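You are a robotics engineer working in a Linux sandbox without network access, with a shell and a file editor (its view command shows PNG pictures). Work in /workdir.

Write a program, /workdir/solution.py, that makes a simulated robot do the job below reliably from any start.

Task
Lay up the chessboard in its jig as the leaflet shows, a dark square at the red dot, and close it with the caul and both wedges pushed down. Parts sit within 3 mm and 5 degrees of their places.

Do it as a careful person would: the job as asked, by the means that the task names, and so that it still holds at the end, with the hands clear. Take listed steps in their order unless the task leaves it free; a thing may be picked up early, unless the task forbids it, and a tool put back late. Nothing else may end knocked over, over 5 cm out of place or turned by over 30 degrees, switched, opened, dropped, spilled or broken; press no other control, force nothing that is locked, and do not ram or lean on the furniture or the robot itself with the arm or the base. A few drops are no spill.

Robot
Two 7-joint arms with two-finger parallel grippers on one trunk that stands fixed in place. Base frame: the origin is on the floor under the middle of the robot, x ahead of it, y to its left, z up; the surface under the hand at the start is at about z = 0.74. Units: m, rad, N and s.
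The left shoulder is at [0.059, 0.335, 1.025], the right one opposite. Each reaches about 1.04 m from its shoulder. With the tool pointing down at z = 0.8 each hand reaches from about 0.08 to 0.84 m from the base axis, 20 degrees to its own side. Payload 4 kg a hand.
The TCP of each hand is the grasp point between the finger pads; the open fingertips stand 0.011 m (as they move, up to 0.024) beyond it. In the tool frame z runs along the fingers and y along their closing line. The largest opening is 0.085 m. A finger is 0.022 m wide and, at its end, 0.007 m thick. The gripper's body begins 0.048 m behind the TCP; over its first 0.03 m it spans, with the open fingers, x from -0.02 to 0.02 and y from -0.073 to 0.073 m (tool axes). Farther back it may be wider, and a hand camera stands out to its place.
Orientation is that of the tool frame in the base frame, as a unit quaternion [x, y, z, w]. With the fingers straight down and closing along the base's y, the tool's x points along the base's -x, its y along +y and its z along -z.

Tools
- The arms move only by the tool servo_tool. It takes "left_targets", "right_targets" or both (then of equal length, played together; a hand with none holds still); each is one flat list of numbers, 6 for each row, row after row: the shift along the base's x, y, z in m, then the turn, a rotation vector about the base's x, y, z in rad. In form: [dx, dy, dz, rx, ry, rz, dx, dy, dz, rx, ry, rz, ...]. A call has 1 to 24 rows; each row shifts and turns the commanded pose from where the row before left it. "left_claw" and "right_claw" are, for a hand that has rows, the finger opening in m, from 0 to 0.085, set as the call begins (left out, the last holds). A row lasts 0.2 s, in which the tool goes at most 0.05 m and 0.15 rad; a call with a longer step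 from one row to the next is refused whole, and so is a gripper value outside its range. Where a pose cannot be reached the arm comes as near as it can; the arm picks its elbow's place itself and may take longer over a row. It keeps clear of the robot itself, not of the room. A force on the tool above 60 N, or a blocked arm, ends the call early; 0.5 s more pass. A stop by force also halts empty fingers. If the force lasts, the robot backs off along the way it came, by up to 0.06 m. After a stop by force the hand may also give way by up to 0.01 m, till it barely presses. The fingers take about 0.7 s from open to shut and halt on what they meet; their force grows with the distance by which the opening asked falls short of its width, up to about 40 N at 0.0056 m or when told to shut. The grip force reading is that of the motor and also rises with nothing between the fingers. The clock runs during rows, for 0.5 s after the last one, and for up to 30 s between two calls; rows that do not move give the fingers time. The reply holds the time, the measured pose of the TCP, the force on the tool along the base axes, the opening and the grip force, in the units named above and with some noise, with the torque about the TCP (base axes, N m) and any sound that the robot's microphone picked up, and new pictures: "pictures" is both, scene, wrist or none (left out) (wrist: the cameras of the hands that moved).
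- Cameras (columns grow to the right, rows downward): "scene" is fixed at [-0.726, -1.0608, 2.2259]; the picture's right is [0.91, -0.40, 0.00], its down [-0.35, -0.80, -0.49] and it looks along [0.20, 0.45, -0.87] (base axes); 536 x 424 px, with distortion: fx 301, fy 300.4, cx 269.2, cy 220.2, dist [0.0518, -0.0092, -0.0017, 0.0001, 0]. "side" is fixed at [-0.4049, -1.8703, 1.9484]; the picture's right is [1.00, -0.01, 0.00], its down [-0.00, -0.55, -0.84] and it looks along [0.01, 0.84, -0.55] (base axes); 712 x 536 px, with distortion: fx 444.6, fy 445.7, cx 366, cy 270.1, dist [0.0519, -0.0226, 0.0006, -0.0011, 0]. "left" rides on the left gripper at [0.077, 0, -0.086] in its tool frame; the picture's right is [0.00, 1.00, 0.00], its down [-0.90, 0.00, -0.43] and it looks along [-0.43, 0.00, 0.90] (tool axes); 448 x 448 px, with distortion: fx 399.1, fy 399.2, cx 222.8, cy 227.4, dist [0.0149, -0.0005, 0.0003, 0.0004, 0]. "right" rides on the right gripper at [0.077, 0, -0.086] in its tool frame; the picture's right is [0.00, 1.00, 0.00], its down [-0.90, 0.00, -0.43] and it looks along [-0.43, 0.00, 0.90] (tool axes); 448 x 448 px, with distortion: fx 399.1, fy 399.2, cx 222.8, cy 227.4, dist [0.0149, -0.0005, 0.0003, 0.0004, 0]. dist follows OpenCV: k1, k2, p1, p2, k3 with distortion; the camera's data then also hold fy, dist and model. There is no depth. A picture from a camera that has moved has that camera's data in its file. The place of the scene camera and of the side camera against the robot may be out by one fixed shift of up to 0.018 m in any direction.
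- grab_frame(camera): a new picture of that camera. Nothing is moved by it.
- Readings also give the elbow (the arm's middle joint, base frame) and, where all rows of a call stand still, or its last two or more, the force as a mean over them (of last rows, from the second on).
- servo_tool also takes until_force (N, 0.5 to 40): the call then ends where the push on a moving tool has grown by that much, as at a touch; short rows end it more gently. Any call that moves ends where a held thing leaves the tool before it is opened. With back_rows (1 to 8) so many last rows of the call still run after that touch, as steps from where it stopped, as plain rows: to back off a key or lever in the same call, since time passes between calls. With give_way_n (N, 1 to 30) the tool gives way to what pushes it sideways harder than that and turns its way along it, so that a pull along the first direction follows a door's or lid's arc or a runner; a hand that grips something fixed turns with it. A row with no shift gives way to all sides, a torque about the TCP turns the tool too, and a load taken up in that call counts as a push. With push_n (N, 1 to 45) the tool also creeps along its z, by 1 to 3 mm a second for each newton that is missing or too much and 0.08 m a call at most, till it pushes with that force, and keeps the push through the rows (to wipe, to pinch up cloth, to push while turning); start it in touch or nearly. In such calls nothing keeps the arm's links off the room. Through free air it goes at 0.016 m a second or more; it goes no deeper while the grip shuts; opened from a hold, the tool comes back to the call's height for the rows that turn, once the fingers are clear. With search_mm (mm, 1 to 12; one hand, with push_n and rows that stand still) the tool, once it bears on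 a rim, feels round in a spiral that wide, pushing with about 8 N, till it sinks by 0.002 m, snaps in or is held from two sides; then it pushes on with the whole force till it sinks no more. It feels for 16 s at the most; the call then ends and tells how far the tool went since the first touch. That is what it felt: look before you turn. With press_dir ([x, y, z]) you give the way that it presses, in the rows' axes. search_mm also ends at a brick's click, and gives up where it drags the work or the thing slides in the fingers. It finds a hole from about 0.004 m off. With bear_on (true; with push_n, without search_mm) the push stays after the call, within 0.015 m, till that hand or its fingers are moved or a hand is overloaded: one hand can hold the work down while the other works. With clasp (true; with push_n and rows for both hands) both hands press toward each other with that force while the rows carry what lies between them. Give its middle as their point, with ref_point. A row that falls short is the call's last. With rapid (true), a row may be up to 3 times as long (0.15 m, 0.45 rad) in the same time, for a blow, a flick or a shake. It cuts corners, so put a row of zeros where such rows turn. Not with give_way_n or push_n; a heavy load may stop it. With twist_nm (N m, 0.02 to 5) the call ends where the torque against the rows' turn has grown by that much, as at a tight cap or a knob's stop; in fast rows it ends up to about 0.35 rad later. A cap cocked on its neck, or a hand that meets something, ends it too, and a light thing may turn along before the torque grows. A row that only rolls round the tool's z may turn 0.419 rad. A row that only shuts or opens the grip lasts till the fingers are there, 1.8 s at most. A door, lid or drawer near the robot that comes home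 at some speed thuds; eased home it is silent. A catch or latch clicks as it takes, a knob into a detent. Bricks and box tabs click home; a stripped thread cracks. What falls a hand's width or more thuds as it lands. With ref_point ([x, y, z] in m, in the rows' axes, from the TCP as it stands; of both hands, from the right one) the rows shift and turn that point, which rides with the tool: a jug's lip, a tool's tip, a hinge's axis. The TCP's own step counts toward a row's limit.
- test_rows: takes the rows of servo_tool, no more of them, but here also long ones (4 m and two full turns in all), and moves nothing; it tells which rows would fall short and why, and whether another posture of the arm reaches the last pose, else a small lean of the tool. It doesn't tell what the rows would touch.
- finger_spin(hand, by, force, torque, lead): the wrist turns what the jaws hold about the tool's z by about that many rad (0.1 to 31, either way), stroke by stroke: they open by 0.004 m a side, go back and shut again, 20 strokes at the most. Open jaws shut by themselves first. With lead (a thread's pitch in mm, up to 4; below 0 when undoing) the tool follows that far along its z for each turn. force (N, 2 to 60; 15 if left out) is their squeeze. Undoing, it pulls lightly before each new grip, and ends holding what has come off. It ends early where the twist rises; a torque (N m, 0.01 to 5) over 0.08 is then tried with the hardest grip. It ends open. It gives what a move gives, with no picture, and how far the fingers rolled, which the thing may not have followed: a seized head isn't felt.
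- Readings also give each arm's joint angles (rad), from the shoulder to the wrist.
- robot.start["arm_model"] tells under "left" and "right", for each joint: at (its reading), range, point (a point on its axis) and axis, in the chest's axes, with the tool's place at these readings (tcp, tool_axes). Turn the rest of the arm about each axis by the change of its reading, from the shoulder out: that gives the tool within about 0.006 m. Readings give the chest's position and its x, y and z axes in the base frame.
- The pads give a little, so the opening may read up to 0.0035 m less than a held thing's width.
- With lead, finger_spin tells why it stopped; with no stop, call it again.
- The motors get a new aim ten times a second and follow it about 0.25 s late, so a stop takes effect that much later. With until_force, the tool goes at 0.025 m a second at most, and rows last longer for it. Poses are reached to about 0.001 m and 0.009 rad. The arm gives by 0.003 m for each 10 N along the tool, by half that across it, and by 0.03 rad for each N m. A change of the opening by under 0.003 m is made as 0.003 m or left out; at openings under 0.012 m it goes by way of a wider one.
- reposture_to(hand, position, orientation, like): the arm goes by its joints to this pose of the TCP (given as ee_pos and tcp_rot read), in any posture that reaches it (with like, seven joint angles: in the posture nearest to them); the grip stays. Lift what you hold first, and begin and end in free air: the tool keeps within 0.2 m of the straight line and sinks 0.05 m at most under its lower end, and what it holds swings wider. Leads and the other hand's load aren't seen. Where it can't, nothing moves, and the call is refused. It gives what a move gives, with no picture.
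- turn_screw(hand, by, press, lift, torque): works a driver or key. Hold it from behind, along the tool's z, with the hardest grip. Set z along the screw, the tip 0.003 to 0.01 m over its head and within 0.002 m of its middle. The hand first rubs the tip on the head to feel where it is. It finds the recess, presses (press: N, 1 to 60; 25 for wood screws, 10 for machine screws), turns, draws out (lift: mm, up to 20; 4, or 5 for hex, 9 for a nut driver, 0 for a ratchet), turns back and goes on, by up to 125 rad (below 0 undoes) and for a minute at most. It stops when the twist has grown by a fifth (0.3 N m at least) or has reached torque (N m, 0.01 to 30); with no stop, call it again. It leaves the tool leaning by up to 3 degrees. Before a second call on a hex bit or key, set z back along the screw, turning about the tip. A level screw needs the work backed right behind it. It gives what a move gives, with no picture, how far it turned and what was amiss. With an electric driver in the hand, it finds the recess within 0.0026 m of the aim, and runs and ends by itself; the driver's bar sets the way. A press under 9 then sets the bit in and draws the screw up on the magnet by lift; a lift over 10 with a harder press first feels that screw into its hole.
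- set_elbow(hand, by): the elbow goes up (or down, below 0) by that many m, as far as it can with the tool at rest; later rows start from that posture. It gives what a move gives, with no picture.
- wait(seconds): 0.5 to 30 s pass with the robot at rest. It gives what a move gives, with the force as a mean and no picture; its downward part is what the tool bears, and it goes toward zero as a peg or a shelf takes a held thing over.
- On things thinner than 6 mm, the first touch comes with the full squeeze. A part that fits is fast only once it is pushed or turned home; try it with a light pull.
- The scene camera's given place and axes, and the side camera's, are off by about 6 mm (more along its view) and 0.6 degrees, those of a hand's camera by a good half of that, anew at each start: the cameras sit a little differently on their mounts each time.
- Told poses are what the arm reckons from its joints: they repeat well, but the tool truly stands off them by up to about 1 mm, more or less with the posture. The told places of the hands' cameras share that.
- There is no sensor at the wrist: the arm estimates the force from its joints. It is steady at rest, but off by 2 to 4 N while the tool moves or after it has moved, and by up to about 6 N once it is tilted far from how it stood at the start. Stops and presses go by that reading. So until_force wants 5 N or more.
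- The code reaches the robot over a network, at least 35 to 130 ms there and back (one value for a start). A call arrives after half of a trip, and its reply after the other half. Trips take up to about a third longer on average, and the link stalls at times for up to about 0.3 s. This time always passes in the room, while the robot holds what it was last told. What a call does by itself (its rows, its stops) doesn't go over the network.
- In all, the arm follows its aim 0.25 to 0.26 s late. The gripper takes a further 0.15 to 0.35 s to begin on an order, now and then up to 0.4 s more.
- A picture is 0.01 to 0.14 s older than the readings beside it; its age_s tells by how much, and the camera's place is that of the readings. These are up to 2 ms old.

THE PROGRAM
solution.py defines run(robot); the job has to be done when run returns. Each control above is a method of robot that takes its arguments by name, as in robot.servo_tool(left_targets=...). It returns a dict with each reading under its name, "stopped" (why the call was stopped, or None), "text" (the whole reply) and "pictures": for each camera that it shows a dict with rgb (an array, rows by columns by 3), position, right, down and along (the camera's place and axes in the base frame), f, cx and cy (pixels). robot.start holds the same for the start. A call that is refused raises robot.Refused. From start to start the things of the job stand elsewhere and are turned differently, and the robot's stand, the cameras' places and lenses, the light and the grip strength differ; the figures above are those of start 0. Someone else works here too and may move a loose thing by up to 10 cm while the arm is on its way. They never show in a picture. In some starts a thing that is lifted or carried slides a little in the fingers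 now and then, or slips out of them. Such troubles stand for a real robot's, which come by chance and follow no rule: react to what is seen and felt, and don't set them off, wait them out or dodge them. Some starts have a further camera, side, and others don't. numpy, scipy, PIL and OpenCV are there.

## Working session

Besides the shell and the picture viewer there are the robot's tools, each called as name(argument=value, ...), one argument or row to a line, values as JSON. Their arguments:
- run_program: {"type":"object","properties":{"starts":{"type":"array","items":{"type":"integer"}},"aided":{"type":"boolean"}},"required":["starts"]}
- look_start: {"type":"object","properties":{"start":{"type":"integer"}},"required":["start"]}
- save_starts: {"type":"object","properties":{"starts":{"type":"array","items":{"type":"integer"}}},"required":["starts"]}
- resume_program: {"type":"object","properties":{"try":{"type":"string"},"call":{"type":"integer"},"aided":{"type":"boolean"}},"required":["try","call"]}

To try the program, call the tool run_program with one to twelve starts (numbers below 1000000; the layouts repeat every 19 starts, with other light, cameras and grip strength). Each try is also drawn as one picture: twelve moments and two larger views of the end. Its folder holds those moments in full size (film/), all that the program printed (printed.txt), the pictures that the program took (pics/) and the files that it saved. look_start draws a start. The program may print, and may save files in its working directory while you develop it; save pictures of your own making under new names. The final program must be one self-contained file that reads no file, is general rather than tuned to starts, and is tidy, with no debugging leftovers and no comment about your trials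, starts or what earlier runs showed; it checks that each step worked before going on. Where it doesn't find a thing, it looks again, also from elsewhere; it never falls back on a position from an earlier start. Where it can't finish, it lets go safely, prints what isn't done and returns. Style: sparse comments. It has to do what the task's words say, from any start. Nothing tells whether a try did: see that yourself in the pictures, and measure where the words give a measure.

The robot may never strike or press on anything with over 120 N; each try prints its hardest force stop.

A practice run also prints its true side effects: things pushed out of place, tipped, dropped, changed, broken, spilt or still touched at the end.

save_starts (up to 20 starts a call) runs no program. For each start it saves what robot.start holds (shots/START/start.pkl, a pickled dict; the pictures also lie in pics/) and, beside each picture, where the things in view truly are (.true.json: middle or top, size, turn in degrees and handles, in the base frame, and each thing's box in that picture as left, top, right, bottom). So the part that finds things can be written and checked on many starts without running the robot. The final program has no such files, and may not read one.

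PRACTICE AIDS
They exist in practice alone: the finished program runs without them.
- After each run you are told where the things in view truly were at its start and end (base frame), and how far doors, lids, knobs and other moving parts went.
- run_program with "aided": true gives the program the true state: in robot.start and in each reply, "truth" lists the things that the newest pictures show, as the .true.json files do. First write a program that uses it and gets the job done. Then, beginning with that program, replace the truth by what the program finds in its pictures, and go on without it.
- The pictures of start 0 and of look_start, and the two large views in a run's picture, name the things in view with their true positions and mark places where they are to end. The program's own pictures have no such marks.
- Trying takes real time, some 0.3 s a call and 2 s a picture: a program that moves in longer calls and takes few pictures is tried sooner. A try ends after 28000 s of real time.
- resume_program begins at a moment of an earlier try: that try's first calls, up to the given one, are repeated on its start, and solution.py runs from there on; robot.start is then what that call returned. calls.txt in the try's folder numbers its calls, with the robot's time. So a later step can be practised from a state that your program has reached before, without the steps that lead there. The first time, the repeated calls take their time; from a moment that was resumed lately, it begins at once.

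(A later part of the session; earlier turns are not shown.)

```bash
cd /workdir; cat src/b_view.py src/c_find.py
```

```text
# ---------------------------------------------------------------- pictures

# Log green, log red/green and log blue/green of each material's top face, against the table's.
COLOURS = np.array([[0, 0, 0], [.68, .23, -.04], [-.32, .44, -.03], [-.47, 1.02, -.09], [.06, .62, -.25],
                    [.64, .26, -.09], [.42, .38, -.31], [.62, .17, .08], [-1.1, .16, .03]])
SHADE = np.array([-.6, -.02, -.06])


def expected_colour(paint, up):
    return COLOURS[paint] + SHADE * (1 - np.clip(up, 0, 1))[..., None]


def mismatch(colour, expected):
    """0 where a colour is as expected, up to 1; shadows are forgiven more than highlights."""
    d = colour - expected
    tolerance = 0.09 + 0.14 * expected[..., 1]
    square = (d[..., 0] / np.where(d[..., 0] > 0, 0.55, 1.0)) ** 2 + (d[..., 1] / tolerance) ** 2 + (d[..., 2] / 0.15) ** 2
    return np.clip(square * 1.25 - 0.25, 0, 1)


def linear(colour):
    """Brightness (weighted down) and two colour differences: the space in which edges are located."""
    green = np.exp(colour[..., :1])
    return green * np.concatenate([np.full_like(green, 0.4), np.exp(colour[..., 1:]) - 1], -1)


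def log_colour(rgb):
    r, g, b = np.log(cv2.GaussianBlur(rgb.astype(np.float32), (0, 0), 0.7) + 4).transpose(2, 0, 1)
    return np.dstack([g, r - g, b - g])


class Camera:
    """What is learnt of a hand's camera: its colour cast and the error of its mount."""

    def __init__(self):
        self.cast = None
        self.error = np.eye(4)

    def balance(self, colour):
        if self.cast is None:
            green = colour[(colour[..., 1] < -0.04) & (colour[..., 0] > np.percentile(colour[..., 0], 15))]
            self.cast = np.median(green if len(green) > 2000 else colour.reshape(-1, 3), 0)[1:]
        colour[..., 1:] -= self.cast
        few = colour[::4, ::4].reshape(-1, 3)
        levels = np.concatenate([few[norm(few[:, 1:] - COLOURS[m, 1:]) < 0.06, 0] - COLOURS[m, 0]
                                 for m in (TABLE, LIGHT, PLY)])
        colour[..., 0] -= np.median(levels if len(levels) > 100 else few[:, 0])
        return colour


class View:
    def __init__(self, picture, camera, tool, opening):
        self.camera, self.tool = camera, tool
        self.hand = Thing('hand', tool, hand_shape(opening))
        self.told = pose(picture['position'])
        self.told[:3, :3] = Rotation.from_matrix(np.array([picture[k] for k in ('right', 'down', 'along')]).T).as_matrix()
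        self.focal = np.array([picture['f'], picture.get('fy', picture['f'])])
        self.centre = np.array([picture['cx'], picture['cy']])
        K = np.diag([*self.focal, 1.0])
        K[:2, 2] = self.centre
        rgb = np.ascontiguousarray(picture['rgb'])
        self.size = np.array(rgb.shape[1::-1])
        maps = cv2.initUndistortRectifyMap(K, np.array(picture.get('dist', [0.0] * 5), float), None, K,
                                           rgb.shape[1::-1], cv2.CV_32FC1)
        self.colour = camera.balance(log_colour(cv2.remap(rgb, *maps, cv2.INTER_CUBIC, borderMode=cv2.BORDER_REPLICATE)))
        self.signal = linear(self.colour)

    @property
    def T(self):
        return self.told @ self.camera.error

    def project(self, points):
        local = apply(inverse(self.T), points)
        return local[..., :2] / np.maximum(local[..., 2:], 0.01) * self.focal + self.centre

    def rays(self, pixels):
        flat = (pixels - self.centre) / self.focal
        return unit(np.concatenate([flat, np.ones_like(flat[..., :1])], -1)) @ self.T[:3, :3].T

    def on_level(self, pixels, z):
        rays, origin = self.rays(pixels), self.T[:3, 3]
        return origin + rays * ((z - origin[2]) / np.minimum(rays[..., 2:], -0.05))

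    def inside(self, pixels, margin=4):
        return ((pixels > margin) & (pixels < self.size - 1 - margin)).all(-1)

    def scale(self, point):
        """Pixels to the metre near a point."""
        return self.focal[0] / max(norm(point - self.T[:3, 3]), 0.09)

    def trace(self, pixels, things):
        return cast(self.T[:3, 3], self.rays(pixels), [*things, self.hand])

    def shows(self, thing, others):
        """The share of a part that is in plain view."""
        pixels = self.project(thing.lattice(0.8))
        inside = self.inside(pixels)
        return (self.trace(pixels[inside], [thing, *others])[1] == 0).sum() / len(pixels) if inside.any() else 0.0

    def sample(self, pixels):
        column, row = np.rint(pixels).astype(int).T
        return self.colour[row, column]

    def likeness(self, paints, hiding):
        """At half size: how much each pixel looks like each material, and last whether it's in plain view."""
        pixels = np.dstack(np.meshgrid(*(np.arange(0.0, n, 2) for n in self.size)))
        plain = self.trace(pixels.reshape(-1, 2), hiding)[1].reshape(pixels.shape[:2]) < 0
        alike = [0.5 - mismatch(self.colour[::2, ::2], COLOURS[paint]) for paint in paints]
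        return (np.dstack([*alike, plain]) * plain[..., None]).astype(np.float32)

    def judge(self, thing, others):
        """Areas in pixels: where the thing would show, where it fits there, and what it explains that the others don't."""
        outline = self.project(thing.corners.reshape(-1, 3))
        low, high = np.maximum(outline.min(0), 2), np.minimum(outline.max(0), self.size - 3)
        if (high <= low).any():
            return np.zeros(3)
        step = max(1, int(np.sqrt((high - low).prod() / 3000)))
        pixels = np.dstack(np.meshgrid(*(np.arange(np.ceil(a), b, step) for a, b in zip(low, high)))).reshape(-1, 2)
        _, owner, paint, up = self.trace(pixels, [thing, *others])
        pixels, colour = pixels[owner == 0], expected_colour(paint, up)[owner == 0]
        seen = self.sample(pixels)
        cost, without = mismatch(seen, colour), mismatch(seen, expected_colour(*self.trace(pixels, others)[2:]))
        return step ** 2 * np.array([len(cost), (1 - cost).sum(), (without - cost).sum()])

    def edge_points(self, thing, others, reach):
        """Points on the thing's visible edges, their normals in the picture and where the edges are seen."""
        ends = thing.shape.lines
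        counts = np.clip(norm(ends[:, 1] - ends[:, 0]) * self.scale(thing.middle) / 5, 2, 60).astype(int)
        line = np.repeat(np.arange(len(ends)), counts)
        way = ends[line, 1] - ends[line, 0]
        points = ends[line, 0] + way * np.concatenate([(np.arange(n) + 0.7) / (n + 0.4) for n in counts])[:, None]
        world = apply(thing.T, points)
        pixels = self.project(world)
        along = unit(self.project(apply(thing.T, points + 0.01 * way)) - pixels)
        keep = self.inside(pixels)
        keep[keep] = self.trace(pixels[keep], [thing, *others])[0] > norm(world[keep] - self.T[:3, 3]) - 0.5 * MM
        points, pixels, along = points[keep], pixels[keep], along[keep]
        normal = along[:, ::-1] * [1, -1]

        beside = pixels[:, None] + np.array([-3, -1, 1, 3])[:, None] * normal[:, None]
        _, _, paint, up = self.trace(beside.reshape(-1, 2), [thing, *others])
        sides = linear(expected_colour(paint, up)).reshape(-1, 4, 3)
        step = sides[:, 2] - sides[:, 1]
        clutter = norm(sides[:, 0] - sides[:, 1]) + norm(sides[:, 3] - sides[:, 2])
        keep = (norm(step) > 0.1) & (paint.reshape(-1, 4) != HAND).all(1)
        points, pixels, along, normal, step, clutter = (a[keep] for a in (points, pixels, along, normal, step, clutter))
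        if not len(points):
            return points, normal, pixels, np.zeros(0)

        offsets = np.arange(-reach - 1.5, reach + 1.6, 0.5)
        grid = (pixels[:, None] + offsets[:, None] * normal[:, None]).astype(np.float32)
        profile = sum(cv2.remap(self.signal, grid + np.float32(t * along[:, None]), None, cv2.INTER_LINEAR,
                                borderMode=cv2.BORDER_REPLICATE) for t in (-1.5, 0, 1.5)) / 3
        profile = (profile * step[:, None]).sum(-1) / (step * step).sum(-1)[:, None]
        rise, offsets = profile[:, 4:] - profile[:, :-4], offsets[2:-2]
        mid = rise[:, 1:-1]
        peaks = (mid >= rise[:, :-2]) & (mid > rise[:, 2:])
        merit = np.where(peaks, np.minimum(mid, 0.5) / (1 + (offsets[1:-1] / reach) ** 2), 0)
        best, rows = merit.argmax(1) + 1, np.arange(len(points))
        a, b, c = rise[rows, best - 1], rise[rows, best], rise[rows, best + 1]
        shift = offsets[best] + np.clip(0.25 * (a - c) / np.minimum(a - 2 * b + c, -1e-6), -0.5, 0.5)
        weight = (merit.max(1) > 0) * (b > 0.12) * np.clip(norm(step) / 0.3, 0, 1) / (1 + 2 * clutter / norm(step))
        return points, normal, pixels + shift[:, None] * normal, weight


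def adjust(arrange, sigma, reaches):
    """Fit parameters with the prior sigma so that the edges of arrange(x) meet those in the pictures.

    arrange gives (view, thing, others) triples; each round searches as far as its reach, in mm.
    Returns the parameters and the share of edges that were met.
    """
    sigma = np.asarray(sigma, float)
    x = np.zeros(len(sigma))
    for reach in reaches:
        sights = arrange(x * sigma)
        spans = [np.clip(round(reach * MM * view.scale(thing.middle)), 2, 30) for view, thing, _ in sights]
        found = [view.edge_points(thing, others, span) for (view, thing, others), span in zip(sights, spans)]
        weight = np.concatenate([f[3] for f in found])
        span = np.repeat(spans, [len(f[3]) for f in found])

        def misfit(x):
            return np.concatenate([((view.project(apply(thing.T, points)) - seen) * normal).sum(1)
                                   for (view, thing, _), (points, normal, seen, _) in zip(arrange(x * sigma), found)])

        x0, r0 = x, misfit(x)
        J = np.array([(misfit(x + 1e-3 * e) - r0) / 1e-3 for e in np.eye(len(x))]).T
        for share in np.geomspace(1 / 2, 1 / 6, 8):
            scale = np.maximum(span * share, 0.5)
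            w = weight / (1 + ((r0 + J @ (x - x0)) / scale) ** 2) / (2 * np.minimum(scale, 1.5)) ** 2
            x = np.linalg.solve(J.T * w @ J + np.eye(len(x)), J.T * w @ (J @ x0 - r0))
    met = (np.abs(misfit(x)) < 1.5) & (weight > 0)
    return x * sigma, met.sum() / max(len(met), 10)


# ---------------------------------------------------------------- finding things

CELL = 3 * MM
WORKSPACE = np.array([[0.15, -0.9], [1.15, 0.9]])
ORDER = ['strip'] * 8 + ['caul'] + ['wedge'] * 2
FLAT = np.array([1, 1, 0, 0, 0, 1])


def resting(kind):
    """The ways a part can lie on a level face, the one it has in the jig first."""
    shape = SHAPES[kind]
    for face in (4, 2, 3, 0, 1, 5) if kind == 'wedge' else (4, 2):
        normal = shape.normals[0, face]
        axis = X if abs(normal[2]) > 0.99 else unit(np.cross(Z, normal))
        yield pose(shape.offsets[0, face] * Z, axis * np.arccos(-normal[2]))


def nudged(thing, x, frame=None):
    """The thing shifted and turned in a frame, by default the base's axes at its own origin."""
    frame = pose(thing.middle) if frame is None else frame
    return thing.at(frame @ pose(x[:3], x[3:6]) @ inverse(frame) @ thing.T)


def overhead(views, z, paints, hiding):
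    """Cells of a level plane, how much each looks like each material, and how many views show it."""
    rims = np.concatenate([v.on_level(v.size * np.array([[0, 0], [0, 1], [1, 0], [1, 1]]), z)[:, :2] for v in views])
    low, high = np.clip([rims.min(0), rims.max(0)], *WORKSPACE)
    x, y = np.meshgrid(*(np.arange(a, b + CELL, CELL) for a, b in zip(low, high)))
    cells = np.dstack([x, y, np.full_like(x, z)])
    total = sum(cv2.remap(v.likeness(paints, hiding), (v.project(cells) / 2).astype(np.float32), None, cv2.INTER_LINEAR)
                for v in views)
    return cells, total[..., :-1] / np.maximum(total[..., -1:], 1), total[..., -1]


def sightings(kind, views, z, hiding, headings=range(0, 360, 4)):
    """Places and headings where the view from above resembles a kind of thing, the likeliest first."""
    thing = Thing(kind, np.eye(4))
    half = int(norm(thing.shape.half[:2]) / CELL) + 4
    x, y = np.meshgrid(*[np.arange(-half, half + 1) * CELL] * 2)
    _, owner, paint, _ = cast(100 * Z, unit(np.dstack([x, y, np.full_like(x, -100)])).reshape(-1, 3), [thing])
    paints = np.unique(paint[owner == 0])
    patterns = [cv2.GaussianBlur(((paint == p) / (paint == p).sum()).reshape(x.shape).astype(np.float32), (0, 0), 0.7)
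                for p in paints]
    cells, likeness, _ = overhead(views, z, paints, hiding)
    best, yaw = np.full(cells.shape[:2], -1.0), np.zeros(cells.shape[:2])
    for degrees in headings:
        turn = cv2.getRotationMatrix2D((half, half), -degrees, 1)
        scores = [cv2.filter2D(likeness[..., k], -1, cv2.warpAffine(pattern, turn, x.shape), borderType=cv2.BORDER_CONSTANT)
                  for k, pattern in enumerate(patterns)]
        score = np.min(scores, 0)
        yaw[score > best] = degrees * DEG
        best = np.maximum(best, score)
    peaks = (best >= cv2.dilate(best, np.ones((9, 9)))) & (best > 0.02)
    order = np.argsort(-best[peaks])
    return list(zip(cells[peaks][order], yaw[peaks][order], best[peaks][order]))


def refit(thing, views, others, sigma, reaches, frame=None):
    """The thing moved so that its edges meet those in the views, and the share that did."""
    x, met = adjust(lambda x: [(v, nudged(thing, x, frame), others) for v in views], sigma, reaches)
    return nudged(thing, x, frame), met


def loose_by(shift, turn, freedom=FLAT):
    return np.repeat([shift, turn], 3) * np.maximum(freedom, 1e-3)


def judged(thing, views, others):
    """The shares of a thing's picture that fit it and that only it explains, and the latter's area."""
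    shown, fitting, gain = sum(view.judge(thing, others) for view in views)
    return fitting / max(shown, 1), gain / max(shown, 1), gain


def fitted(guess, views, others, freedom):
    """A part fitted to the views from a rough guess, after its merit; that is 0 if it isn't there."""
    sigma = loose_by(0.006, 0.3 if guess.kind == 'wedge' else 0.08, freedom)
    part, met = refit(guess, views, others, sigma, (10, 5, 3))
    if guess.kind != 'wedge':
        slid = [part.at(part.T @ pose(k * SQUARE * X, k * np.pi * Z)) for k in (0, -1, 1, -2, 2, -3, 3)]
        part, met = refit(max(slid, key=lambda t: judged(t, views, others)[2]), views, others, sigma, (10, 3, 2))
    fit, own, gain = judged(part, views, others)
    return gain * (0.3 + met) * (fit > 0.55 and own > 0.3 and met > 0.5), part


def let_down(thing, others):
    """The part as it would come to rest on whatever lies under it."""
    points = thing.lattice(0.97)
    sky = thing.middle + 100 * Z
    rays = unit(points - sky)
    heights = sky[2] + rays[:, 2] * cast(sky, rays, others)[0]
    slopes = np.array(list(itertools.product(np.linspace(-0.4, 0.4, 41), repeat=2)))
    lifts = (heights - points[:, 2] - slopes @ (points - thing.middle)[:, :2].T).max(1)
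    best = (lifts + 0.1 * MM * norm(slopes)).argmin()
    return nudged(thing, np.r_[lifts[best] * Z, slopes[best, 1], -slopes[best, 0], 0])


class Bench:
    """What is known of the table and the things on it."""

    def __init__(self):
        self.table = Thing('table', pose(0.74 * Z))
        self.jig = None
        self.leaflets, self.loose = [], []
        self.dark_end = 0
        self.done = 0

    @property
    def level(self):
        return self.table.middle[2]

    def place(self, index):
        """The part that belongs in the jig as number index, in its place."""
        if index < 8:
            T = pose((0, -(index + 0.5) * SQUARE, PLATE + 9 * MM), (index + self.dark_end) * np.pi * Z)
        else:
            T = pose(MM * np.array([(0, -200, 27), (52, -219.3, 33), (-52, -219.3, 33)][index - 8]))
        return Thing(ORDER[index], self.jig.T @ T)

    @property
    def laid(self):
        return [self.place(index) for index in range(self.done)]

    def things(self, *but):
        return [t for t in (self.table, self.jig, *self.leaflets, *self.loose, *self.laid) if t and t not in but]

    def find_fixtures(self, views):
        self.leaflets = []
        for at, yaw, score in sightings('foot', views, self.level, [], range(-135, -44)):
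            if score > 0.06 and all(norm(at - t.middle) > 0.45 for t in self.leaflets):
                leaflet = Thing('leaflet', pose(at, yaw * Z))
                self.leaflets.append(refit(leaflet, views, [self.table], loose_by(0.01, 0.04), (15, 8))[0])
        for at, yaw, score in sightings('jig', views, self.level + PLATE, self.leaflets)[:1]:
            if score > 0.2:
                jig = Thing('jig', pose(at - PLATE * Z, yaw * Z))
                self.jig = refit(jig, views, [self.table], loose_by(0.01, 0.04), (12, 6))[0]

    def calibrate(self, camera, views):
        """Fit a camera's mount and the jig's place to views of the jig from all sides."""
        mount, jig = camera.error, self.jig

        def arrange(x):
            camera.error = mount @ pose(x[6:9], x[9:])
            return [(view, nudged(jig, x), [self.table]) for view in views]

        x, met = adjust(arrange, np.r_[loose_by(0.005, 0.01), loose_by(0.005, 0.01, 1)], (12, 8, 5, 3, 2))
        self.jig = arrange(x)[0][1]
        return met

    def missing(self, kind):
        return ORDER[self.done:].count(kind) - sum(part.kind == kind for part in self.loose)

    def guesses(self, kind, at, yaw, view, others):
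        """Poses of a part that could be behind a sighting: every way up, on the table or on something."""
        pixel = view.project(at)
        turns = np.arange(8) * np.pi / 4 if kind == 'wedge' else [0]
        for rest, turn in itertools.product(resting(kind), turns):
            seen_at = self.level + rest[2, 3] * (1 if kind == 'wedge' else 1.5)
            flat = Thing(kind, pose((*view.on_level(pixel, seen_at)[:2], self.level), (yaw + turn) * Z) @ rest)
            yield flat, FLAT
            lift = let_down(flat, others).middle[2] - flat.middle[2]
            if lift > 2 * MM:
                parallax = view.on_level(pixel, seen_at + lift) - view.on_level(pixel, seen_at)
                yield let_down(flat.at(shifted(flat.T, parallax)), others), np.array([1, 1, 0.3, 0.3, 0.3, 1])

    def identify(self, kind, at, yaw, views, others, last=None):
        """The part that best explains a sighting, or None; last is how it lay before."""
        probe = Thing(kind, pose((*at[:2], self.level + SHAPES[kind].half[2]), yaw * Z))
        views = sorted((v for v in views if v.shows(probe, others) > 0.2), key=lambda v: -v.shows(probe, others))[:3]
        if not views:
            return None
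        fits = [fitted(guess, views, others, freedom) for guess, freedom in self.guesses(kind, at, yaw, views[0], others)]
        fits += [fitted(last, views, others, FLAT)] if last else []
        merit, part = max(fits, key=lambda pair: pair[0])
        return part if merit > 0 else None

    def search(self, views):
        """Look for the parts that are unaccounted for."""
        for kind in filter(self.missing, dict.fromkeys(ORDER)):
            seen_at = self.level + SHAPES[kind].half[2] * (1 if kind == 'wedge' else 1.5)
            for at, yaw, _ in sightings(kind, views, seen_at, self.things(self.table, self.jig))[:3 * self.missing(kind) + 2]:
                part = self.missing(kind) and self.identify(kind, at, yaw, views, self.things())
                if part:
                    self.loose.append(part)

    def find_dot(self, views):
        """Note at which end of the fence the red dot is; False if it isn't seen."""
        for end, side in enumerate((1, -1)):
            pixels = [view.project(apply(self.jig.T, RED_DOT * [side, 1, 1])) for view in views]
            if any(view.inside(p) and view.sample(p[None])[0, 1] > 0.75 for view, p in zip(views, pixels)):
                self.dark_end = end
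                return True
        return False

    def sight_jig(self, view, *hiding):
        """Bring the jig's place into line with what this hand sees of it now."""
        jig, rest = self.jig, [self.table, *self.loose, *hiding]

        def arrange(x):
            self.jig = nudged(jig, x, pose(view.tool[:3, 3]))
            group = [self.jig, *self.laid[max(0, min(self.done, 8) - 2):8]]
            return [(view, thing, [*rest, self.jig, *self.laid]) for thing in group]

        x, met = adjust(arrange, loose_by(MM, 0.002, [1, 1, 0.2, 0, 0, 1]), (4, 2, 2))
        arrange(x * (met > 0.4))
        say('jig', (x[[0, 1, 2, 5]] * 1000).round(1), round(met, 2))

    def confirm(self, part, view):
        """Update from a close view the loose parts that it shows; returns the given one, or None if it's gone."""
        for other in [p for p in self.loose if p is not part and view.shows(p, self.things(p)) > 0.4]:
            merit, moved = fitted(other, [view], self.things(other), FLAT)
            self.loose.remove(other)
            self.loose += [moved] * (merit > 0)
        self.loose.remove(part)
        found = self.identify(part.kind, part.middle, heading(part.T[:3, 0]), [view], self.things(), part)
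        self.loose += [found] * bool(found)
        self.search([view])
        return found

    def in_hand(self, held, view):
        """The held part as the hand's camera shows it, in the tool's frame; None if it isn't there."""
        part, others, grip = held.at(view.tool @ held.T), self.things(), view.tool @ pose(0.02 * Z)
        sigma = np.array([6 * MM, 0.3 * MM, 3 * MM, 0.01, 0.08, 0.004])
        best = (0, None, 0)
        for slide, sink, swing in itertools.product((0, -0.012, 0.012), (0, 0.006), (0, -0.2, 0.2)):
            guess = nudged(part, np.array([slide, 0, sink, 0, swing, 0]), grip)
            seen, met = refit(guess, [view], others, sigma, (6, 3, 2, 1), grip)
            fit = judged(seen, [view], others)[0]
            best = max(best, (fit * met, seen, fit), key=lambda entry: entry[0])
            if best[0] > 0.65:
                break
        say('in hand', round(best[0], 2), round(best[2], 2), best[1] and (apply(inverse(grip), best[1].middle) - apply(inverse(grip), part.middle)).round(4) * 1000, best[1] and (turn_between(part.T, best[1].T) @ grip[:3, :3] / DEG).round(1))
        return held.at(inverse(view.tool) @ best[1].T) if best[0] > 0.3 else None
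```

```bash
cd /workdir; cat src/d_arm.py src/e_plan.py src/f_job.py
```

```text
# ---------------------------------------------------------------- arms

class Setback(Exception):
    """A step didn't work; the job goes on after a fresh look."""


DOWN = pose(turn=np.pi * Y)


def hand_pose(at, yaw, pitch=0.0, roll=0.0):
    """Fingers down; at yaw 0 the camera is on the robot's side, and pitch leans the hand toward the camera."""
    return pose(at, yaw * Z) @ pose(turn=-pitch * Y) @ pose(turn=roll * X) @ DOWN


def hand_angles(T):
    return Rotation.from_matrix((T @ DOWN)[:3, :3]).as_euler('ZYX') * [1, -1, 1]


def sweep(A, B, long_way=False):
    """Poses from A to B, a row apart, with the hand turning either way round."""
    angles = hand_angles(A)
    change, shift = wrap(hand_angles(B) - angles), B[:3, 3] - A[:3, 3]
    change[0] -= long_way * np.copysign(2 * np.pi, change[0])
    count = int(max(norm(shift) / 0.04, norm(change) / 0.125)) + 1
    return [hand_pose(A[:3, 3] + s * shift, *(angles + s * change)) for s in np.linspace(0, 1, count + 1)]


def rows_between(A, B, step, turn=0.14):
    change = np.r_[B[:3, 3] - A[:3, 3], turn_between(A, B)]
    count = int(max(norm(change[:3]) / step, norm(change[3:]) / turn)) + 1
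    return [change / count] * count


def poses_along(path, step, turn):
    T = path[0]
    for A, B in zip(path, path[1:]):
        for row in rows_between(A, B, step, turn):
            T = shifted(turned(T, row[3:]), row[:3])
            yield T


class Arm:
    WRIST = 0.31
    SPAN = (0.27, 0.712)

    def __init__(self, robot, name):
        self.robot, self.name, self.side = robot, name, 1 if name == 'left' else -1
        self.camera = Camera()
        model = robot.start['arm_model'][name]
        chest = pose(robot.start['chest position'])
        chest[:3, :3] = np.transpose(robot.start['chest axes'])
        tool = pose(model['tcp'])
        tool[:3, :3] = np.transpose(model['tool_axes'])
        self.rest, self.rest_tool, self.limits = np.array(model['at']), chest @ tool, np.array(model['range'])
        self.points, self.axes = apply(chest, model['point']), unit(np.array(model['axis']) @ chest[:3, :3].T)
        self.shoulder = self.points[1]
        self.note(robot.start)
        self.aim = self.T
        self.held = None
        self.park = self.lookout(0.48, 0.46)

    def lookout(self, x, y):
        """A pose high over the arm's own side of the table, with the camera looking down."""
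        return hand_pose((x, y * self.side, 1.09), np.pi, -22 * DEG)

    def note(self, reply):
        self.reply = reply
        self.T = pose(reply[self.name + '_ee_pos'], Rotation.from_quat(reply[self.name + '_tcp_rot']).as_rotvec())
        self.joints = np.array(reply[self.name + '_joint angles'])
        self.opening = reply[self.name + '_width']

    def forward(self, joints):
        T, axes, points = np.eye(4), [], []
        for axis, point, angle in zip(self.axes, self.points, joints - self.rest):
            axes.append(T[:3, :3] @ axis)
            points.append(apply(T, point))
            link = pose(turn=axis * angle)
            link[:3, 3] = point - link[:3, :3] @ point
            T = T @ link
        T = T @ self.rest_tool
        return T, np.hstack([np.cross(axes, T[:3, 3] - points), axes]).T

    def solve(self, joints, goal, free=np.ones(7), rounds=2):
        for _ in range(rounds):
            T, J = self.forward(joints)
            J = J * free
            error = np.r_[goal[:3, 3] - T[:3, 3], turn_between(T, goal)]
            step = J.T @ np.linalg.solve(J @ J.T + 1e-5 * np.eye(6), error)
            joints = joints + step / max(1, np.abs(step).max() / 0.4)
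        return joints

    def allowed(self, joints, margin=0.08):
        return (joints > self.limits[:, 0] + margin).all() and (joints < self.limits[:, 1] - margin).all()

    def stretch(self, T):
        return norm(T[:3, 3] - self.WRIST * T[:3, 2] - self.shoulder)

    def reaches(self, T):
        return self.SPAN[0] < self.stretch(T) < self.SPAN[1]

    def postures(self, T):
        """Elbow-up joint angles for a pose, the least swivelled first."""
        wrist = T[:3, 3] - self.WRIST * T[:3, 2] - self.shoulder
        for swivel in (-0.2, 0.3, -0.6, 0.7, -1.0):
            joints = np.array([heading(wrist) * self.axes[0, 2], 0.7, swivel, 1.4, 0, 1.0, 0])
            now, J = self.forward(joints)
            joints[6] = turn_between(now, T) @ J[3:, 6]
            joints = wrap(self.solve(joints, T, np.arange(7) != 2, 12))
            now = self.forward(joints)[0]
            if self.allowed(joints, 0.2) and norm(now[:3, 3] - T[:3, 3]) < MM and norm(turn_between(now, T)) < 0.01:
                yield joints

    def rehearse(self, path, joints):
        """The joint angles after following a path, or None if it leaves the arm's range."""
        if max(map(self.stretch, path)) > self.SPAN[1] + 0.012:
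            return None
        for T in poses_along(path, 0.05, 0.2):
            joints = self.solve(joints, T)
            if not self.allowed(joints):
                return None
        return joints

    def servo(self, rows, picture=False, **options):
        """Play rows; returns the reason if they were stopped."""
        if 'claw' in options:
            options[self.name + '_claw'] = float(np.clip(options.pop('claw'), 0, 0.085))
        for first in range(0, len(rows), 24):
            if picture and first + 24 >= len(rows):
                options['pictures'] = 'wrist'
            targets = [float(v) for row in rows[first:first + 24] for v in row]
            self.note(self.robot.servo_tool(**{self.name + '_targets': targets}, **options))
            if self.reply['stopped']:
                self.aim = self.T
                break
        return self.reply['stopped']

    def follow(self, path, step=0.041, turn=0.14, **options):
        """Go through the poses; returns the reason if stopped on the way."""
        rows = [row for A, B in zip([self.aim, *path], path) for row in rows_between(A, B, step, turn)]
        self.aim = path[-1]
        return self.servo(rows + [np.zeros(6)], **options)

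    def move(self, path, **options):
        """Go through the poses, which must not be hindered."""
        stopped = self.follow(path, **options)
        if stopped:
            raise Setback(stopped)
        if self.off(path[-1], 4 * MM, 0.04):
            self.aim = self.T
            raise Setback('the %s hand fell short' % self.name)

    def off(self, T, distance, angle):
        return norm(T[:3, 3] - self.T[:3, 3]) > distance or norm(turn_between(self.T, T)) > angle

    def trim(self, T, within=0.5 * MM):
        """Correct what is left between the measured pose and the one wanted."""
        for _ in range(3):
            if not self.off(T, within, within / 0.1):
                break
            stopped = self.servo(rows_between(self.T, T, 0.01) + [np.zeros(6)])
            if stopped:
                raise Setback(stopped)
        self.aim = T

    def reposture(self, T, joints):
        self.note(self.robot.reposture_to(hand=self.name, position=T[:3, 3].tolist(), like=joints.tolist(),
                                          orientation=Rotation.from_matrix(T[:3, :3]).as_quat().tolist()))
        self.aim = T
        if self.reply['stopped'] or self.off(T, 4 * MM, 0.04):
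            self.aim = self.T
            raise Setback(self.reply['stopped'] or 'the %s hand fell short' % self.name)

    def grip(self, opening):
        return self.servo([np.zeros(6)] * 5, claw=opening)

    def view(self):
        picture = self.reply['pictures'].get(self.name) or self.robot.grab_frame(camera=self.name)['pictures'][self.name]
        return View(picture, self.camera, self.T, self.opening)


# ---------------------------------------------------------------- planning

OPEN = 0.085
EYE, GAZE = np.array([0.077, 0, -0.086]), np.array([-0.43, 0, 0.90])
LEANS = sorted(itertools.product(np.array([0, -12, 12, -24, 24, -36]) * DEG, np.array([0, -12, 12, -24, 24]) * DEG), key=norm)
PITCHES = np.array([0, 11, -11, 22, -22, 33, -33, 45, -45]) * DEG
HOVER = 0.075
RELEASE = 4 * MM

# How far toward the camera from a part's middle it may be gripped and how deep, in mm, the best first.
GRIPS = {'strip': ((0, 12, -12, 24, -24, 40, -40, 60, -60), (9, 5.5)),
         'caul': ((25, 38, 52, 66), (9, 6)),
         'wedge': ((0, 2.5, -2.5, 7, -7, 13, -13), (14, 10, 7))}


class Taking(collections.namedtuple('Taking', 'cost arm part T width opening')):
    @property
    def hover(self):
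        return shifted(self.T, HOVER * Z)

    @property
    def held(self):
        return self.part.at(inverse(self.T) @ self.part.T)


Plan = collections.namedtuple('Plan', 'taking posture way goal')


def set_down(bench):
    """The next part where the hand leaves it: a strip with a finger's room beside it, the caul midway in its gap."""
    part = bench.place(bench.done)
    short = {'strip': 17 * MM, 'caul': 2.5 * MM, 'wedge': 0}[part.kind]
    return part.at(shifted(part.T, -short * bench.jig.T[:3, 1]))


def overlook(T, kind):
    """Above a pose in the jig, where the camera sees both the held part and the walls it goes between."""
    toward_camera = unit(T[:3, 0] * [1, 1, 0])
    return shifted(T, 0.05 * Z + toward_camera * (-0.01 if kind == 'wedge' else 0.035))


def bodies(T, opening, held=None):
    hand = Thing('hand', T, hand_shape(opening))
    return [hand, held.at(T @ held.T)] if held else [hand]


class Planner:
    def __init__(self, bench, arms):
        self.bench, self.arms = bench, arms

    def clear(self, arm, movers, margin, *but):
        bench = self.bench
        tall = bench.leaflets + [bodies(other.park, OPEN)[0] for other in self.arms if other is not arm]
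        return clearance(movers, bench.things(*but, *bench.leaflets)) > margin and clearance(movers, tall) > 10 * MM

    def raised(self, T, height, opening, held):
        lowest = min(body.corners[..., 2].min() for body in bodies(T, opening, held))
        return shifted(T, max(0, self.bench.level + height - lowest) * Z)

    def route(self, arm, start, joints, goal, opening, held=None, but=()):
        """A clear path up, across and down, and the joint angles at its end; or None."""
        for height in (0.055, 0.08, 0.12, 0.2):
            ends = [self.raised(T, height, opening, held) for T in (start, goal)]
            blocked = False
            for long_way in (False, True):
                across = sweep(*ends, long_way)
                after = arm.rehearse([start, *across, goal], joints)
                if after is not None:
                    if all(self.clear(arm, bodies(T, opening, held), 10 * MM, *but) for T in across):
                        return [*across, goal], after
                    blocked = True
            if not blocked:
                return None

    def vantages(self, arm, point, distance, yaws):
        """Poses from which the camera faces a point, the most upright first."""
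        for (pitch, roll), yaw in itertools.product(LEANS, yaws):
            T = hand_pose((0, 0, 0), yaw, pitch, roll)
            T = shifted(T, point - apply(T, EYE + distance * GAZE))
            if arm.reaches(T) and self.clear(arm, bodies(T, OPEN), 0.02):
                yield T

    def departures(self, arm):
        """Where a route may begin: as the arm stands, or else in a fresh posture."""
        yield None, arm.aim, arm.joints
        for joints in arm.postures(arm.park):
            yield joints, arm.park, joints

    def grasps(self, part):
        """Ways to take hold of a part, as (cost, tool pose, width)."""
        axes, half = part.T[:3, :3].T, part.shape.half
        up = np.abs(axes[:, 2]).argmax()
        for across in (k for k in range(3) if k != up and half[k] < 0.03):
            z = axes[up] * np.sign(axes[up, 2])
            frame = pose(part.middle)
            frame[:3, :3] = np.transpose([np.cross(axes[across], z), axes[across], z])
            tip = pose(-finger_reach(2 * half[across]) * Z)
            offsets, depths = GRIPS[part.kind]
            for flip, pitch, (i, offset), (j, depth) in itertools.product((0, np.pi), PITCHES, enumerate(offsets), enumerate(depths)):
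                T = frame @ pose(turn=flip * Z) @ hand_pose((-offset * MM, 0, half[up] - depth * MM), 0, pitch) @ tip
                yield abs(pitch) / (11 * DEG) + 0.5 * i + 2 * j, T, 2 * half[across]

    def takings(self, parts, arms):
        """Grasps that an arm reaches and that leave room for the fingers, the best first."""
        options = []
        for part in parts:
            for (cost, T, width), arm in itertools.product(self.grasps(part), arms):
                if arm.reaches(T) and arm.reaches(shifted(T, HOVER * Z)):
                    effort = norm(T[:3, 3] - arm.aim[:3, 3]) + 0.2 * abs(wrap(heading(T[:3, 1]) - heading(arm.aim[:3, 1])))
                    options += [Taking(cost + effort + 1.5 * k + 4 * self.arms.index(arm), arm, part, T, width, width + 2 * spare)
                                for k, spare in enumerate((7 * MM, 4.5 * MM, 2.5 * MM))]
        return sorted(options, key=lambda option: option.cost)

    def plan(self, takings, targets):
        """The first taking with a way to it and on to one of the poses that targets(taking) gives for the tool."""
        for attempt in range(3):
            budget = 25
            for taking in takings:
                arm, part = taking.arm, taking.part
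                goals = list(itertools.islice(targets(taking), 3))
                if not goals or not self.clear(arm, bodies(taking.T, taking.opening), 1.5 * MM, part):
                    continue
                budget -= 1
                departure = next(itertools.islice(self.departures(arm), attempt, None), None)
                if budget < 0 or not departure:
                    break
                way = self.route(arm, *departure[1:], taking.hover, taking.opening)
                joints = way and arm.rehearse([taking.hover, taking.T], way[1])
                for goal in goals if way and joints is not None else []:
                    if self.route(arm, taking.T, joints, goal, taking.width, taking.held, [part]):
                        return Plan(taking, departure[0], way[0], goal)

    def laying(self, parts, arms):
        """A plan that takes one of the parts straight to the next place in the jig."""
        spot = set_down(self.bench)

        def targets(taking):
            for flip in (0, np.pi) if spot.kind == 'caul' else (0,):
                T = spot.T @ pose(turn=flip * Z) @ inverse(taking.held.T)
                poses = (T, overlook(T, spot.kind))
                if T[2, 2] < -0.6 and all(map(taking.arm.reaches, poses)) and \
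                        self.clear(taking.arm, bodies(T, taking.width + RELEASE), 0.5 * MM, taking.part):
                    yield poses[1]

        return self.plan(self.takings(parts, arms), targets)

# ---------------------------------------------------------------- the job

class Job:
    def __init__(self, robot):
        self.robot = robot
        self.arms = [Arm(robot, 'left'), Arm(robot, 'right')]
        self.bench = Bench()
        self.planner = Planner(self.bench, self.arms)

    def reposture(self, arm, joints):
        """Take up a fresh posture at the parking place, going there by the joints from high up."""
        high = shifted(arm.aim, arm.park[:3, 3] - arm.aim[:3, 3])
        route = self.planner.route(arm, arm.aim, arm.joints, high, arm.opening)
        arm.follow(route[0] if route else [shifted(arm.aim, (high[2, 3] - arm.aim[2, 3]) * Z)])
        say('reposture', arm.name)
        arm.reposture(arm.park, joints)

    def travel(self, arm, goals, opening=OPEN, **options):
        """Take the empty hand to the first of the poses that it has a way to; False if there's none."""
        goals = list(itertools.islice(goals, 12))
        for fresh in (None, *arm.postures(arm.park)):
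            start = (arm.aim, arm.joints) if fresh is None else (arm.park, fresh)
            for goal in goals:
                route = self.planner.route(arm, *start, goal, opening)
                if route:
                    if fresh is not None:
                        self.reposture(arm, fresh)
                    arm.move(route[0], claw=opening, **options)
                    return True
        return False

    def make_room(self, arm):
        for other in self.arms:
            if other is not arm and other.off(other.park, 0.02, 0.1):
                self.travel(other, [other.park])

    def survey(self):
        views = []
        for arm in self.arms:
            for x, y in ((0.48, 0.15), (0.75, 0.15), (0.75, 0.46), (0.48, 0.46)):
                if self.travel(arm, [arm.lookout(x, y)], picture=True):
                    views.append(arm.view())
        return views

    def look_at(self, arm, point, distance, yaws):
        self.make_room(arm)
        if self.travel(arm, self.planner.vantages(arm, point, distance, yaws), picture=True):
            return [arm.view()]
        return []


def run(robot):
    pass
```

```bash
cd /workdir; ls dev; cat dev/build.py dev/lib.py dev/x_cal.py dev/layouts.py dev/t10.py dev/pics.py; ls runs; ls runs/009* | head -20
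```

```text
base.py
build.py
cols.py
colstat.py
fitjig.py
fitjig2.py
fix.pkl
layouts.py
lib.py
mont.py
pics.py
t10.py
t2.py
t3.py
t4.py
t5.py
t6.py
t7.py
t8.py
t9.py
t_sight.py
tail.py
tile.py
tri.py
x_cal.py
x_survey.py
import sys, glob, re
# build.py final | dev [extra.py]
mode=sys.argv[1]
text='\n'.join(open(f).read() for f in sorted(glob.glob('/workdir/src/*.py')))
if mode=='final':
    text=''.join(l for l in text.splitlines(True) if not l.strip().startswith('say('))
else:
    for f in sys.argv[2:]: text+='\n\n'+open(f).read()
    text+=open('/workdir/dev/tail.py').read()
open('/workdir/solution.py','w').write(text)
compile(text,'solution.py','exec'); print(len(text.splitlines()),'lines')
import pickle, glob, json, sys, os, time
np=__import__('numpy'); np.set_printoptions(suppress=True,linewidth=170,precision=4)
for _f in sorted(glob.glob('/workdir/src/*.py')): exec(compile(open(_f).read(),_f,'exec'))
def tool_of(L,h):
    T=pose(L[h+'_ee_pos']); T[:3,:3]=Rotation.from_quat(L[h+'_tcp_rot']).as_matrix(); return T
def load_old(run,cams=None):
    cams=cams or {'left':Camera(),'right':Camera()}
    st=pickle.load(open('/workdir/shots/0/start.pkl','rb'))
    V={}
    for h in cams: V['start_'+h]=View(st['pictures'][h],cams[h],tool_of(st,h),st[h+'_width'])
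    for n,h,L in pickle.load(open(run+'/log.pkl','rb')): V[n]=View(L['pictures'][h],cams[h],tool_of(L,h),L[h+'_width'])
    return V,cams
def rgb_of(v):
    c=v.colour; g=c[...,0]+4.5
    return np.clip(np.exp(np.dstack([g+c[...,2]-.13,g,g+c[...,1]-.17]))-4,0,255).astype(np.uint8)
def draw(v,things,others=(),sc=2,reach=None,text=''):
    im=cv2.resize(rgb_of(v),None,fx=sc,fy=sc,interpolation=cv2.INTER_CUBIC)
    for t in things:
        oth=[o for o in [*things,*others] if o is not t]
        pts,n,seen,w=v.edge_points(t,oth,reach or 3)
        for p,s,k in zip(v.project(apply(t.T,pts)),seen,w):
            q=lambda p:tuple(int(round(a)) for a in (p+.5)*sc-.5)
            if reach and k>0: cv2.line(im,q(p),q(s),(255,255,0),1)
            cv2.circle(im,q(p),1,(0,255,255) if k>0 else (255,0,255),-1)
    im=im[::-1,::-1].copy(); cv2.putText(im,text,(4,16),0,0.55,(255,255,255),2); return im
def sheet(ims,cols,out='/workdir/view/a.png'):
    ims=list(ims)
    while len(ims)%cols: ims.append(np.zeros_like(ims[0]))
    cv2.imwrite(out,np.vstack([np.hstack(ims[i:i+cols]) for i in range(0,len(ims),cols)]))
def adjust_shape(arrange,sigma,reaches):
    x=np.zeros(len(sigma))
    for reach in reaches:
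        A=arrange(x*sigma); found=[]
        for v,t,o in A:
            pts,n,seen,w=v.edge_points(t,o,reach); L=t.shape.lines; d=L[:,1]-L[:,0]
            f=np.clip(((pts[:,None]-L[None,:,0])*d).sum(-1)/(d*d).sum(-1),0,1)
            k=norm(L[None,:,0]+f[...,None]*d-pts[:,None]).argmin(1)
            found.append((k,f[np.arange(len(k)),k],n,seen,w))
        weight=np.concatenate([f[4] for f in found])
        def misfit(x):
            return np.concatenate([((v.project(apply(t.T,t.shape.lines[k,0]*(1-f[:,None])+t.shape.lines[k,1]*f[:,None]))-seen)*n).sum(1) for (v,t,_),(k,f,n,seen,w) in zip(arrange(x*sigma),found)])
        x0,r0=x,misfit(x); J=np.array([(misfit(x+1e-3*e)-r0)/1e-3 for e in np.eye(len(x))]).T
        for scale in np.geomspace(reach/2,max(.5,reach/6),8):
            w=weight/(1+((r0+J@(x-x0))/scale)**2)/(2*scale)**2
            x=np.linalg.solve(J.T*w@J+np.eye(len(x)),J.T*w@(J@x0-r0))
    met=(np.abs(misfit(x))<1.2)&(weight>0)
    return x*sigma,met.mean()
class FakeRobot:
    def __init__(s,start): s.start=start
def start_of(n): return pickle.load(open(f'/workdir/shots/{n}/start.pkl','rb'))
def load_run(run):
    if not os.path.isdir(run): run=sorted(glob.glob(f'/workdir/runs/{run}*'))[-1]
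    log=pickle.load(open(run+'/log.pkl','rb'))
    files={c:sorted(glob.glob(f'{run}/pics/*_{c}.png')) for c in ('left','right','scene','side')}
    for n,kw,r in log:
        for c,p in r['pictures'].items():
            p['file']=files[c].pop(0)
    return log
def with_rgb(p): return dict(p,rgb=cv2.imread(p['file'])[...,::-1].copy())
def views_of(log,cams=None,first=0,last=10**6):
    cams=cams or {'left':Camera(),'right':Camera()}; out={}; readings=None
    for i,(n,kw,r) in enumerate(log):
        if 'left_ee_pos' in r: readings=r
        for h in cams:
            if h in r['pictures'] and first<=i<=last:
                v=View(with_rgb(r['pictures'][h]),cams[h],tool_of(readings,h),readings[h+'_width']); v.name=f'{i}{h[0]}'; v.arm=h; out[v.name]=v
    return out,cams
def run(robot):
    job = Job(robot)
    views = job.survey()
    job.bench.find_fixtures(views)
    middle = apply(job.bench.jig.T, (0, -0.12, PLATE))
    for arm in job.arms:
        for d, yaws in ((0.30, (180, 90, 0, -90)), (0.21, (-90, 0, 90, 180))):
            for yaw in yaws:
                job.look_at(arm, middle + (d < .25) * (yaw in (0, -90)) * np.array([0, -.05, 0]) + (d < .25) * (yaw in (90, 180)) * np.array([0, .07, 0]), d, [yaw * DEG])
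                print(arm.name[0], (hand_angles(arm.T) / DEG).round().astype(int).tolist(), end=' ')
exec(open('/workdir/dev/lib.py').read())
def truth_of(n):
    seen={}
    for f in glob.glob(f'/workdir/shots/{n}/pics/*.true.json'):
        for t in json.load(open(f))['things']: seen[(t['name'],tuple(t['centre']))]=t
    return list(seen.values())
def things_of(T):
    out=[]
    for t in T:
        k={'checkered strip':'strip','red caul':'caul','cherry wedge':'wedge','leaflet':'leaflet'}.get(t['name'])
        c=np.array(t['centre']); yaw=t['yaw']*DEG
        if k=='leaflet': out.append(Thing(k,pose((c[0],c[1],.74),yaw*Z)@pose((0,-.0965,0))))
        elif k: out.append(Thing(k,pose(c,(yaw+np.pi/2)*Z)))
        else:
            s=np.array(t['size'])*500
            out.append(Thing(t['name'],pose(c,yaw*Z),Shape([block((-s[0],s[0]),(-s[1],s[1]),(-s[2],s[2]))],OAK)))
    return out
if __name__=='__main__':
    ims=[]
    for n in range(19):
        im=np.full((250,420,3),60,np.uint8)
        P=lambda p:(int(210-p[1]*250),int(290-p[0]*250))
        for x in np.arange(.2,1.1,.2): cv2.line(im,P((x,-1)),P((x,1)),(90,90,90))
        for y in np.arange(-.8,.9,.2): cv2.line(im,P((0,y)),P((2,y)),(90,90,90))
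        for t in things_of(truth_of(n)):
            col={'strip':(200,230,240),'caul':(0,0,255),'wedge':(0,160,255),'leaflet':(255,255,255)}.get(t.kind,(255,200,0))
            h=cv2.convexHull(np.array([P(p) for p in t.corners.reshape(-1,3)],np.int32)); cv2.polylines(im,[h],True,col,1)
        s=start_of(n)
        for h in ('left','right'): cv2.circle(im,P(s[h+'_ee_pos']),4,(255,0,255),1)
        cv2.putText(im,f"{n} z {s['left_ee_pos'][2]:.2f} {s['right_ee_pos'][2]:.2f}",(4,245),0,.5,(0,255,255),1); ims.append(im)
    sheet(ims,4)
exec(open('/workdir/dev/layouts.py').read().split("if __name__")[0])
def say(*a): pass
def world(n):
    """bench with the true parts and the fixtures as seen"""
    f='/workdir/dev/fix.pkl'; F=pickle.load(open(f,'rb')) if os.path.exists(f) else {}
    if n not in F:
        run=glob.glob(f'/workdir/runs/00[78]_start{n+19}')[0]; V,cams=views_of(load_run(run),first=1); b=Bench(); b.find_fixtures(list(V.values()))
        F[n]=([t.T for t in b.leaflets],b.jig.T); pickle.dump(F,open(f,'wb'))
    b=Bench(); b.leaflets=[Thing('leaflet',T) for T in F[n][0]]
    p=F[n][1][:3,3]; b.jig=Thing('jig',pose((round((p[0]-.005)/.05)*.05+.005,round((p[1]-.038)/.05)*.05+.038,.74)))
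    b.loose=[t for t in things_of(truth_of(n)) if t.kind in ORDER]
    r=FakeRobot(start_of(n)); arms=[Arm(r,'left'),Arm(r,'right')]
    for a in arms: a.aim=a.T=a.park; a.joints=next(a.postures(a.park))
    return b,arms,Planner(b,arms)
if __name__=='__main__':
  for n in map(int,sys.argv[1:]):
    b,arms,P=world(n); out=[]; t0=time.time()
    while b.done<11:
        kind=ORDER[b.done]; parts=[p for p in b.loose if p.kind==kind]
        plan=P.laying(parts,arms)
        if not plan: out.append('NONE%s'%[p.middle[:2].tolist() for p in parts]); b.loose.remove(parts[0]); b.done+=1; continue
        t=plan.taking; a=t.arm; G=inverse(t.part.T)@t.T; tip=apply(G,(0,0,finger_reach(t.width)))
        out.append('%s%s(p%.0f o%.0f d%.0f s%.1f)'%(a.name[0],'*' if plan.posture is not None else '',hand_angles(t.T)[1]/DEG,norm(tip[:2])*1000,(t.part.shape.half[2]-tip[2])*1000,(t.opening-t.width)*500))
        j=a.rehearse([a.aim if plan.posture is None else a.park,*plan.way,t.T],a.joints if plan.posture is None else plan.posture)
        a.joints=P.route(a,t.T,j,plan.goal,t.width,t.held,[t.part])[1]; a.aim=plan.goal
        b.loose.remove(t.part); b.done+=1
    print(n,' '.join(out).replace('p-0','p0').replace('(p0 o0 d9 s7.0)','').replace('p0 ','').replace(' s7.0',''),'%.0fs'%(time.time()-t0),flush=True)
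exec(open('/workdir/dev/lib.py').read())
# pics.py run cols scale idx...
log=load_run(sys.argv[1]); ims=[]; sc=float(sys.argv[3])
want=[]
for a in sys.argv[4:]:
    want+=list(range(int(a.split('-')[0]),int(a.split('-')[-1])+1))
for i in want:
    if i>=len(log): continue
    for h in ('left','right'):
        p=log[i][2]['pictures'].get(h)
        if p:
            im=cv2.resize(cv2.imread(p['file']),None,fx=sc,fy=sc,interpolation=cv2.INTER_AREA if sc<1 else cv2.INTER_CUBIC)
            cv2.putText(im,f'{i}{h[0]}',(4,16),0,.55,(0,255,255),2); ims.append(im)
sheet(ims,int(sys.argv[2]))
002_start0
004_start0
005_start0
006_start13
007_start19
007_start20
007_start21
007_start22
007_start23
007_start24
007_start25
007_start26
007_start27
007_start28
008_start29
008_start30
008_start31
008_start32
008_start33
008_start34
008_start35
008_start36
008_start37
009_start30
009_start33
009_start34
009_start38
009_start50
runs/009_start30:
calls.txt
film
film.png
log.pkl
pics
printed.txt
solution.py

runs/009_start33:
calls.txt
film
film.png
log.pkl
pics
printed.txt
solution.py

runs/009_start34:
calls.txt
```

View /workdir/start0/pics/000_side.png

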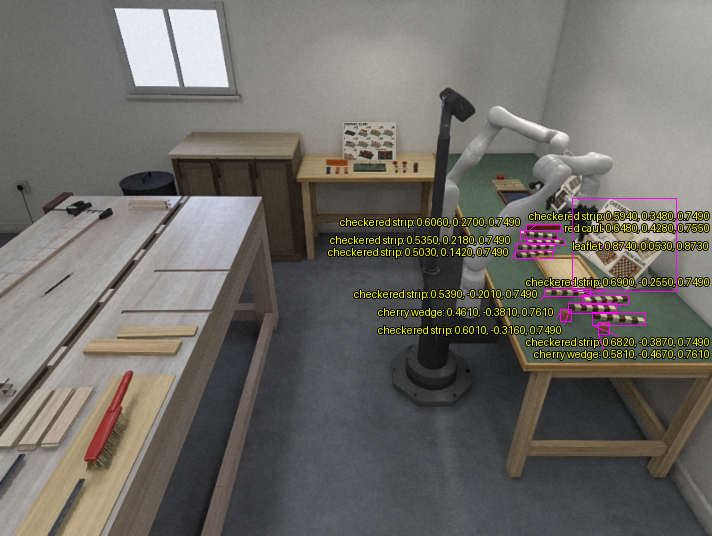

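View /workdir/start0/pics/000_left.png

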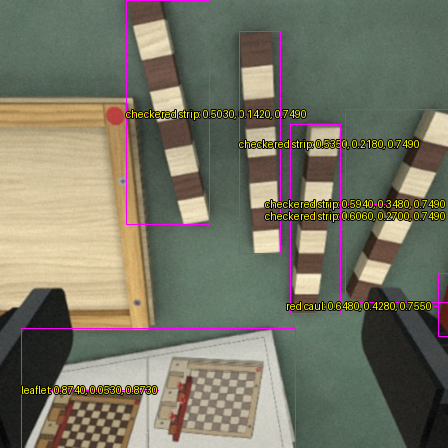

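```bash
cd /workdir; python dev/layouts.py; cat dev/tail.py; cat runs/009_start30/printed.txt | head -40; cat runs/009_start30/calls.txt | head -20
```

```text
# ---- dev tail
import pickle, time, traceback


class Spy:
    def __init__(self, robot):
        self._r, self.log = robot, [('start', {}, self.strip(robot.start))]

    @staticmethod
    def strip(reply):
        out = {k: v for k, v in reply.items() if k not in ('pictures',)}
        out['pictures'] = {c: {k: v for k, v in p.items() if k != 'rgb'} for c, p in reply.get('pictures', {}).items()}
        return out

    def __getattr__(self, name):
        f = getattr(self._r, name)
        if not callable(f) or name == 'Refused':
            return f
        def call(**kw):
            reply = f(**kw)
            self.log.append((name, kw, self.strip(reply)))
            return reply
        return call


def say(*a):
    print('[%d]' % (len(SPY.log) - 1), *a)


_run = run


def run(robot):
    global SPY
    np.set_printoptions(suppress=True, linewidth=170, precision=4)
    SPY = Spy(robot)
    t = time.process_time()
    try:
        _run(SPY)
    except Exception:
        print(traceback.format_exc())
    print('cpu %.0f s, calls %d' % (time.process_time() - t, len(SPY.log)))
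    pickle.dump(SPY.log, open('log.pkl', 'wb'))
l [-180, 0, 12] l [90, -12, 0] l [0, 0, 0] l [-90, 0, 0] l [-90, 0, 12] l [0, 0, -12] l [90, 0, 0] l [180, 0, 0] r [180, 0, 0] r [90, 0, 0] r [0, 0, 0] r [-90, 0, 0] r [-90, 0, 0] r [0, 0, 0] r [90, 0, 0] r [180, 0, 0] cpu 8 s, calls 32
1 5.5 s servo_tool
2 7.2 s servo_tool
3 10.0 s servo_tool
4 12.9 s servo_tool
5 15.7 s servo_tool
6 21.2 s servo_tool
7 22.9 s servo_tool
8 25.6 s servo_tool
9 28.6 s servo_tool
10 31.3 s servo_tool
11 40.9 s servo_tool
12 44.9 s servo_tool
13 48.8 s servo_tool
14 54.5 s servo_tool
15 58.5 s servo_tool
16 60.8 s servo_tool
17 66.3 s servo_tool
18 70.4 s servo_tool
19 74.4 s servo_tool
20 78.3 s servo_tool
```

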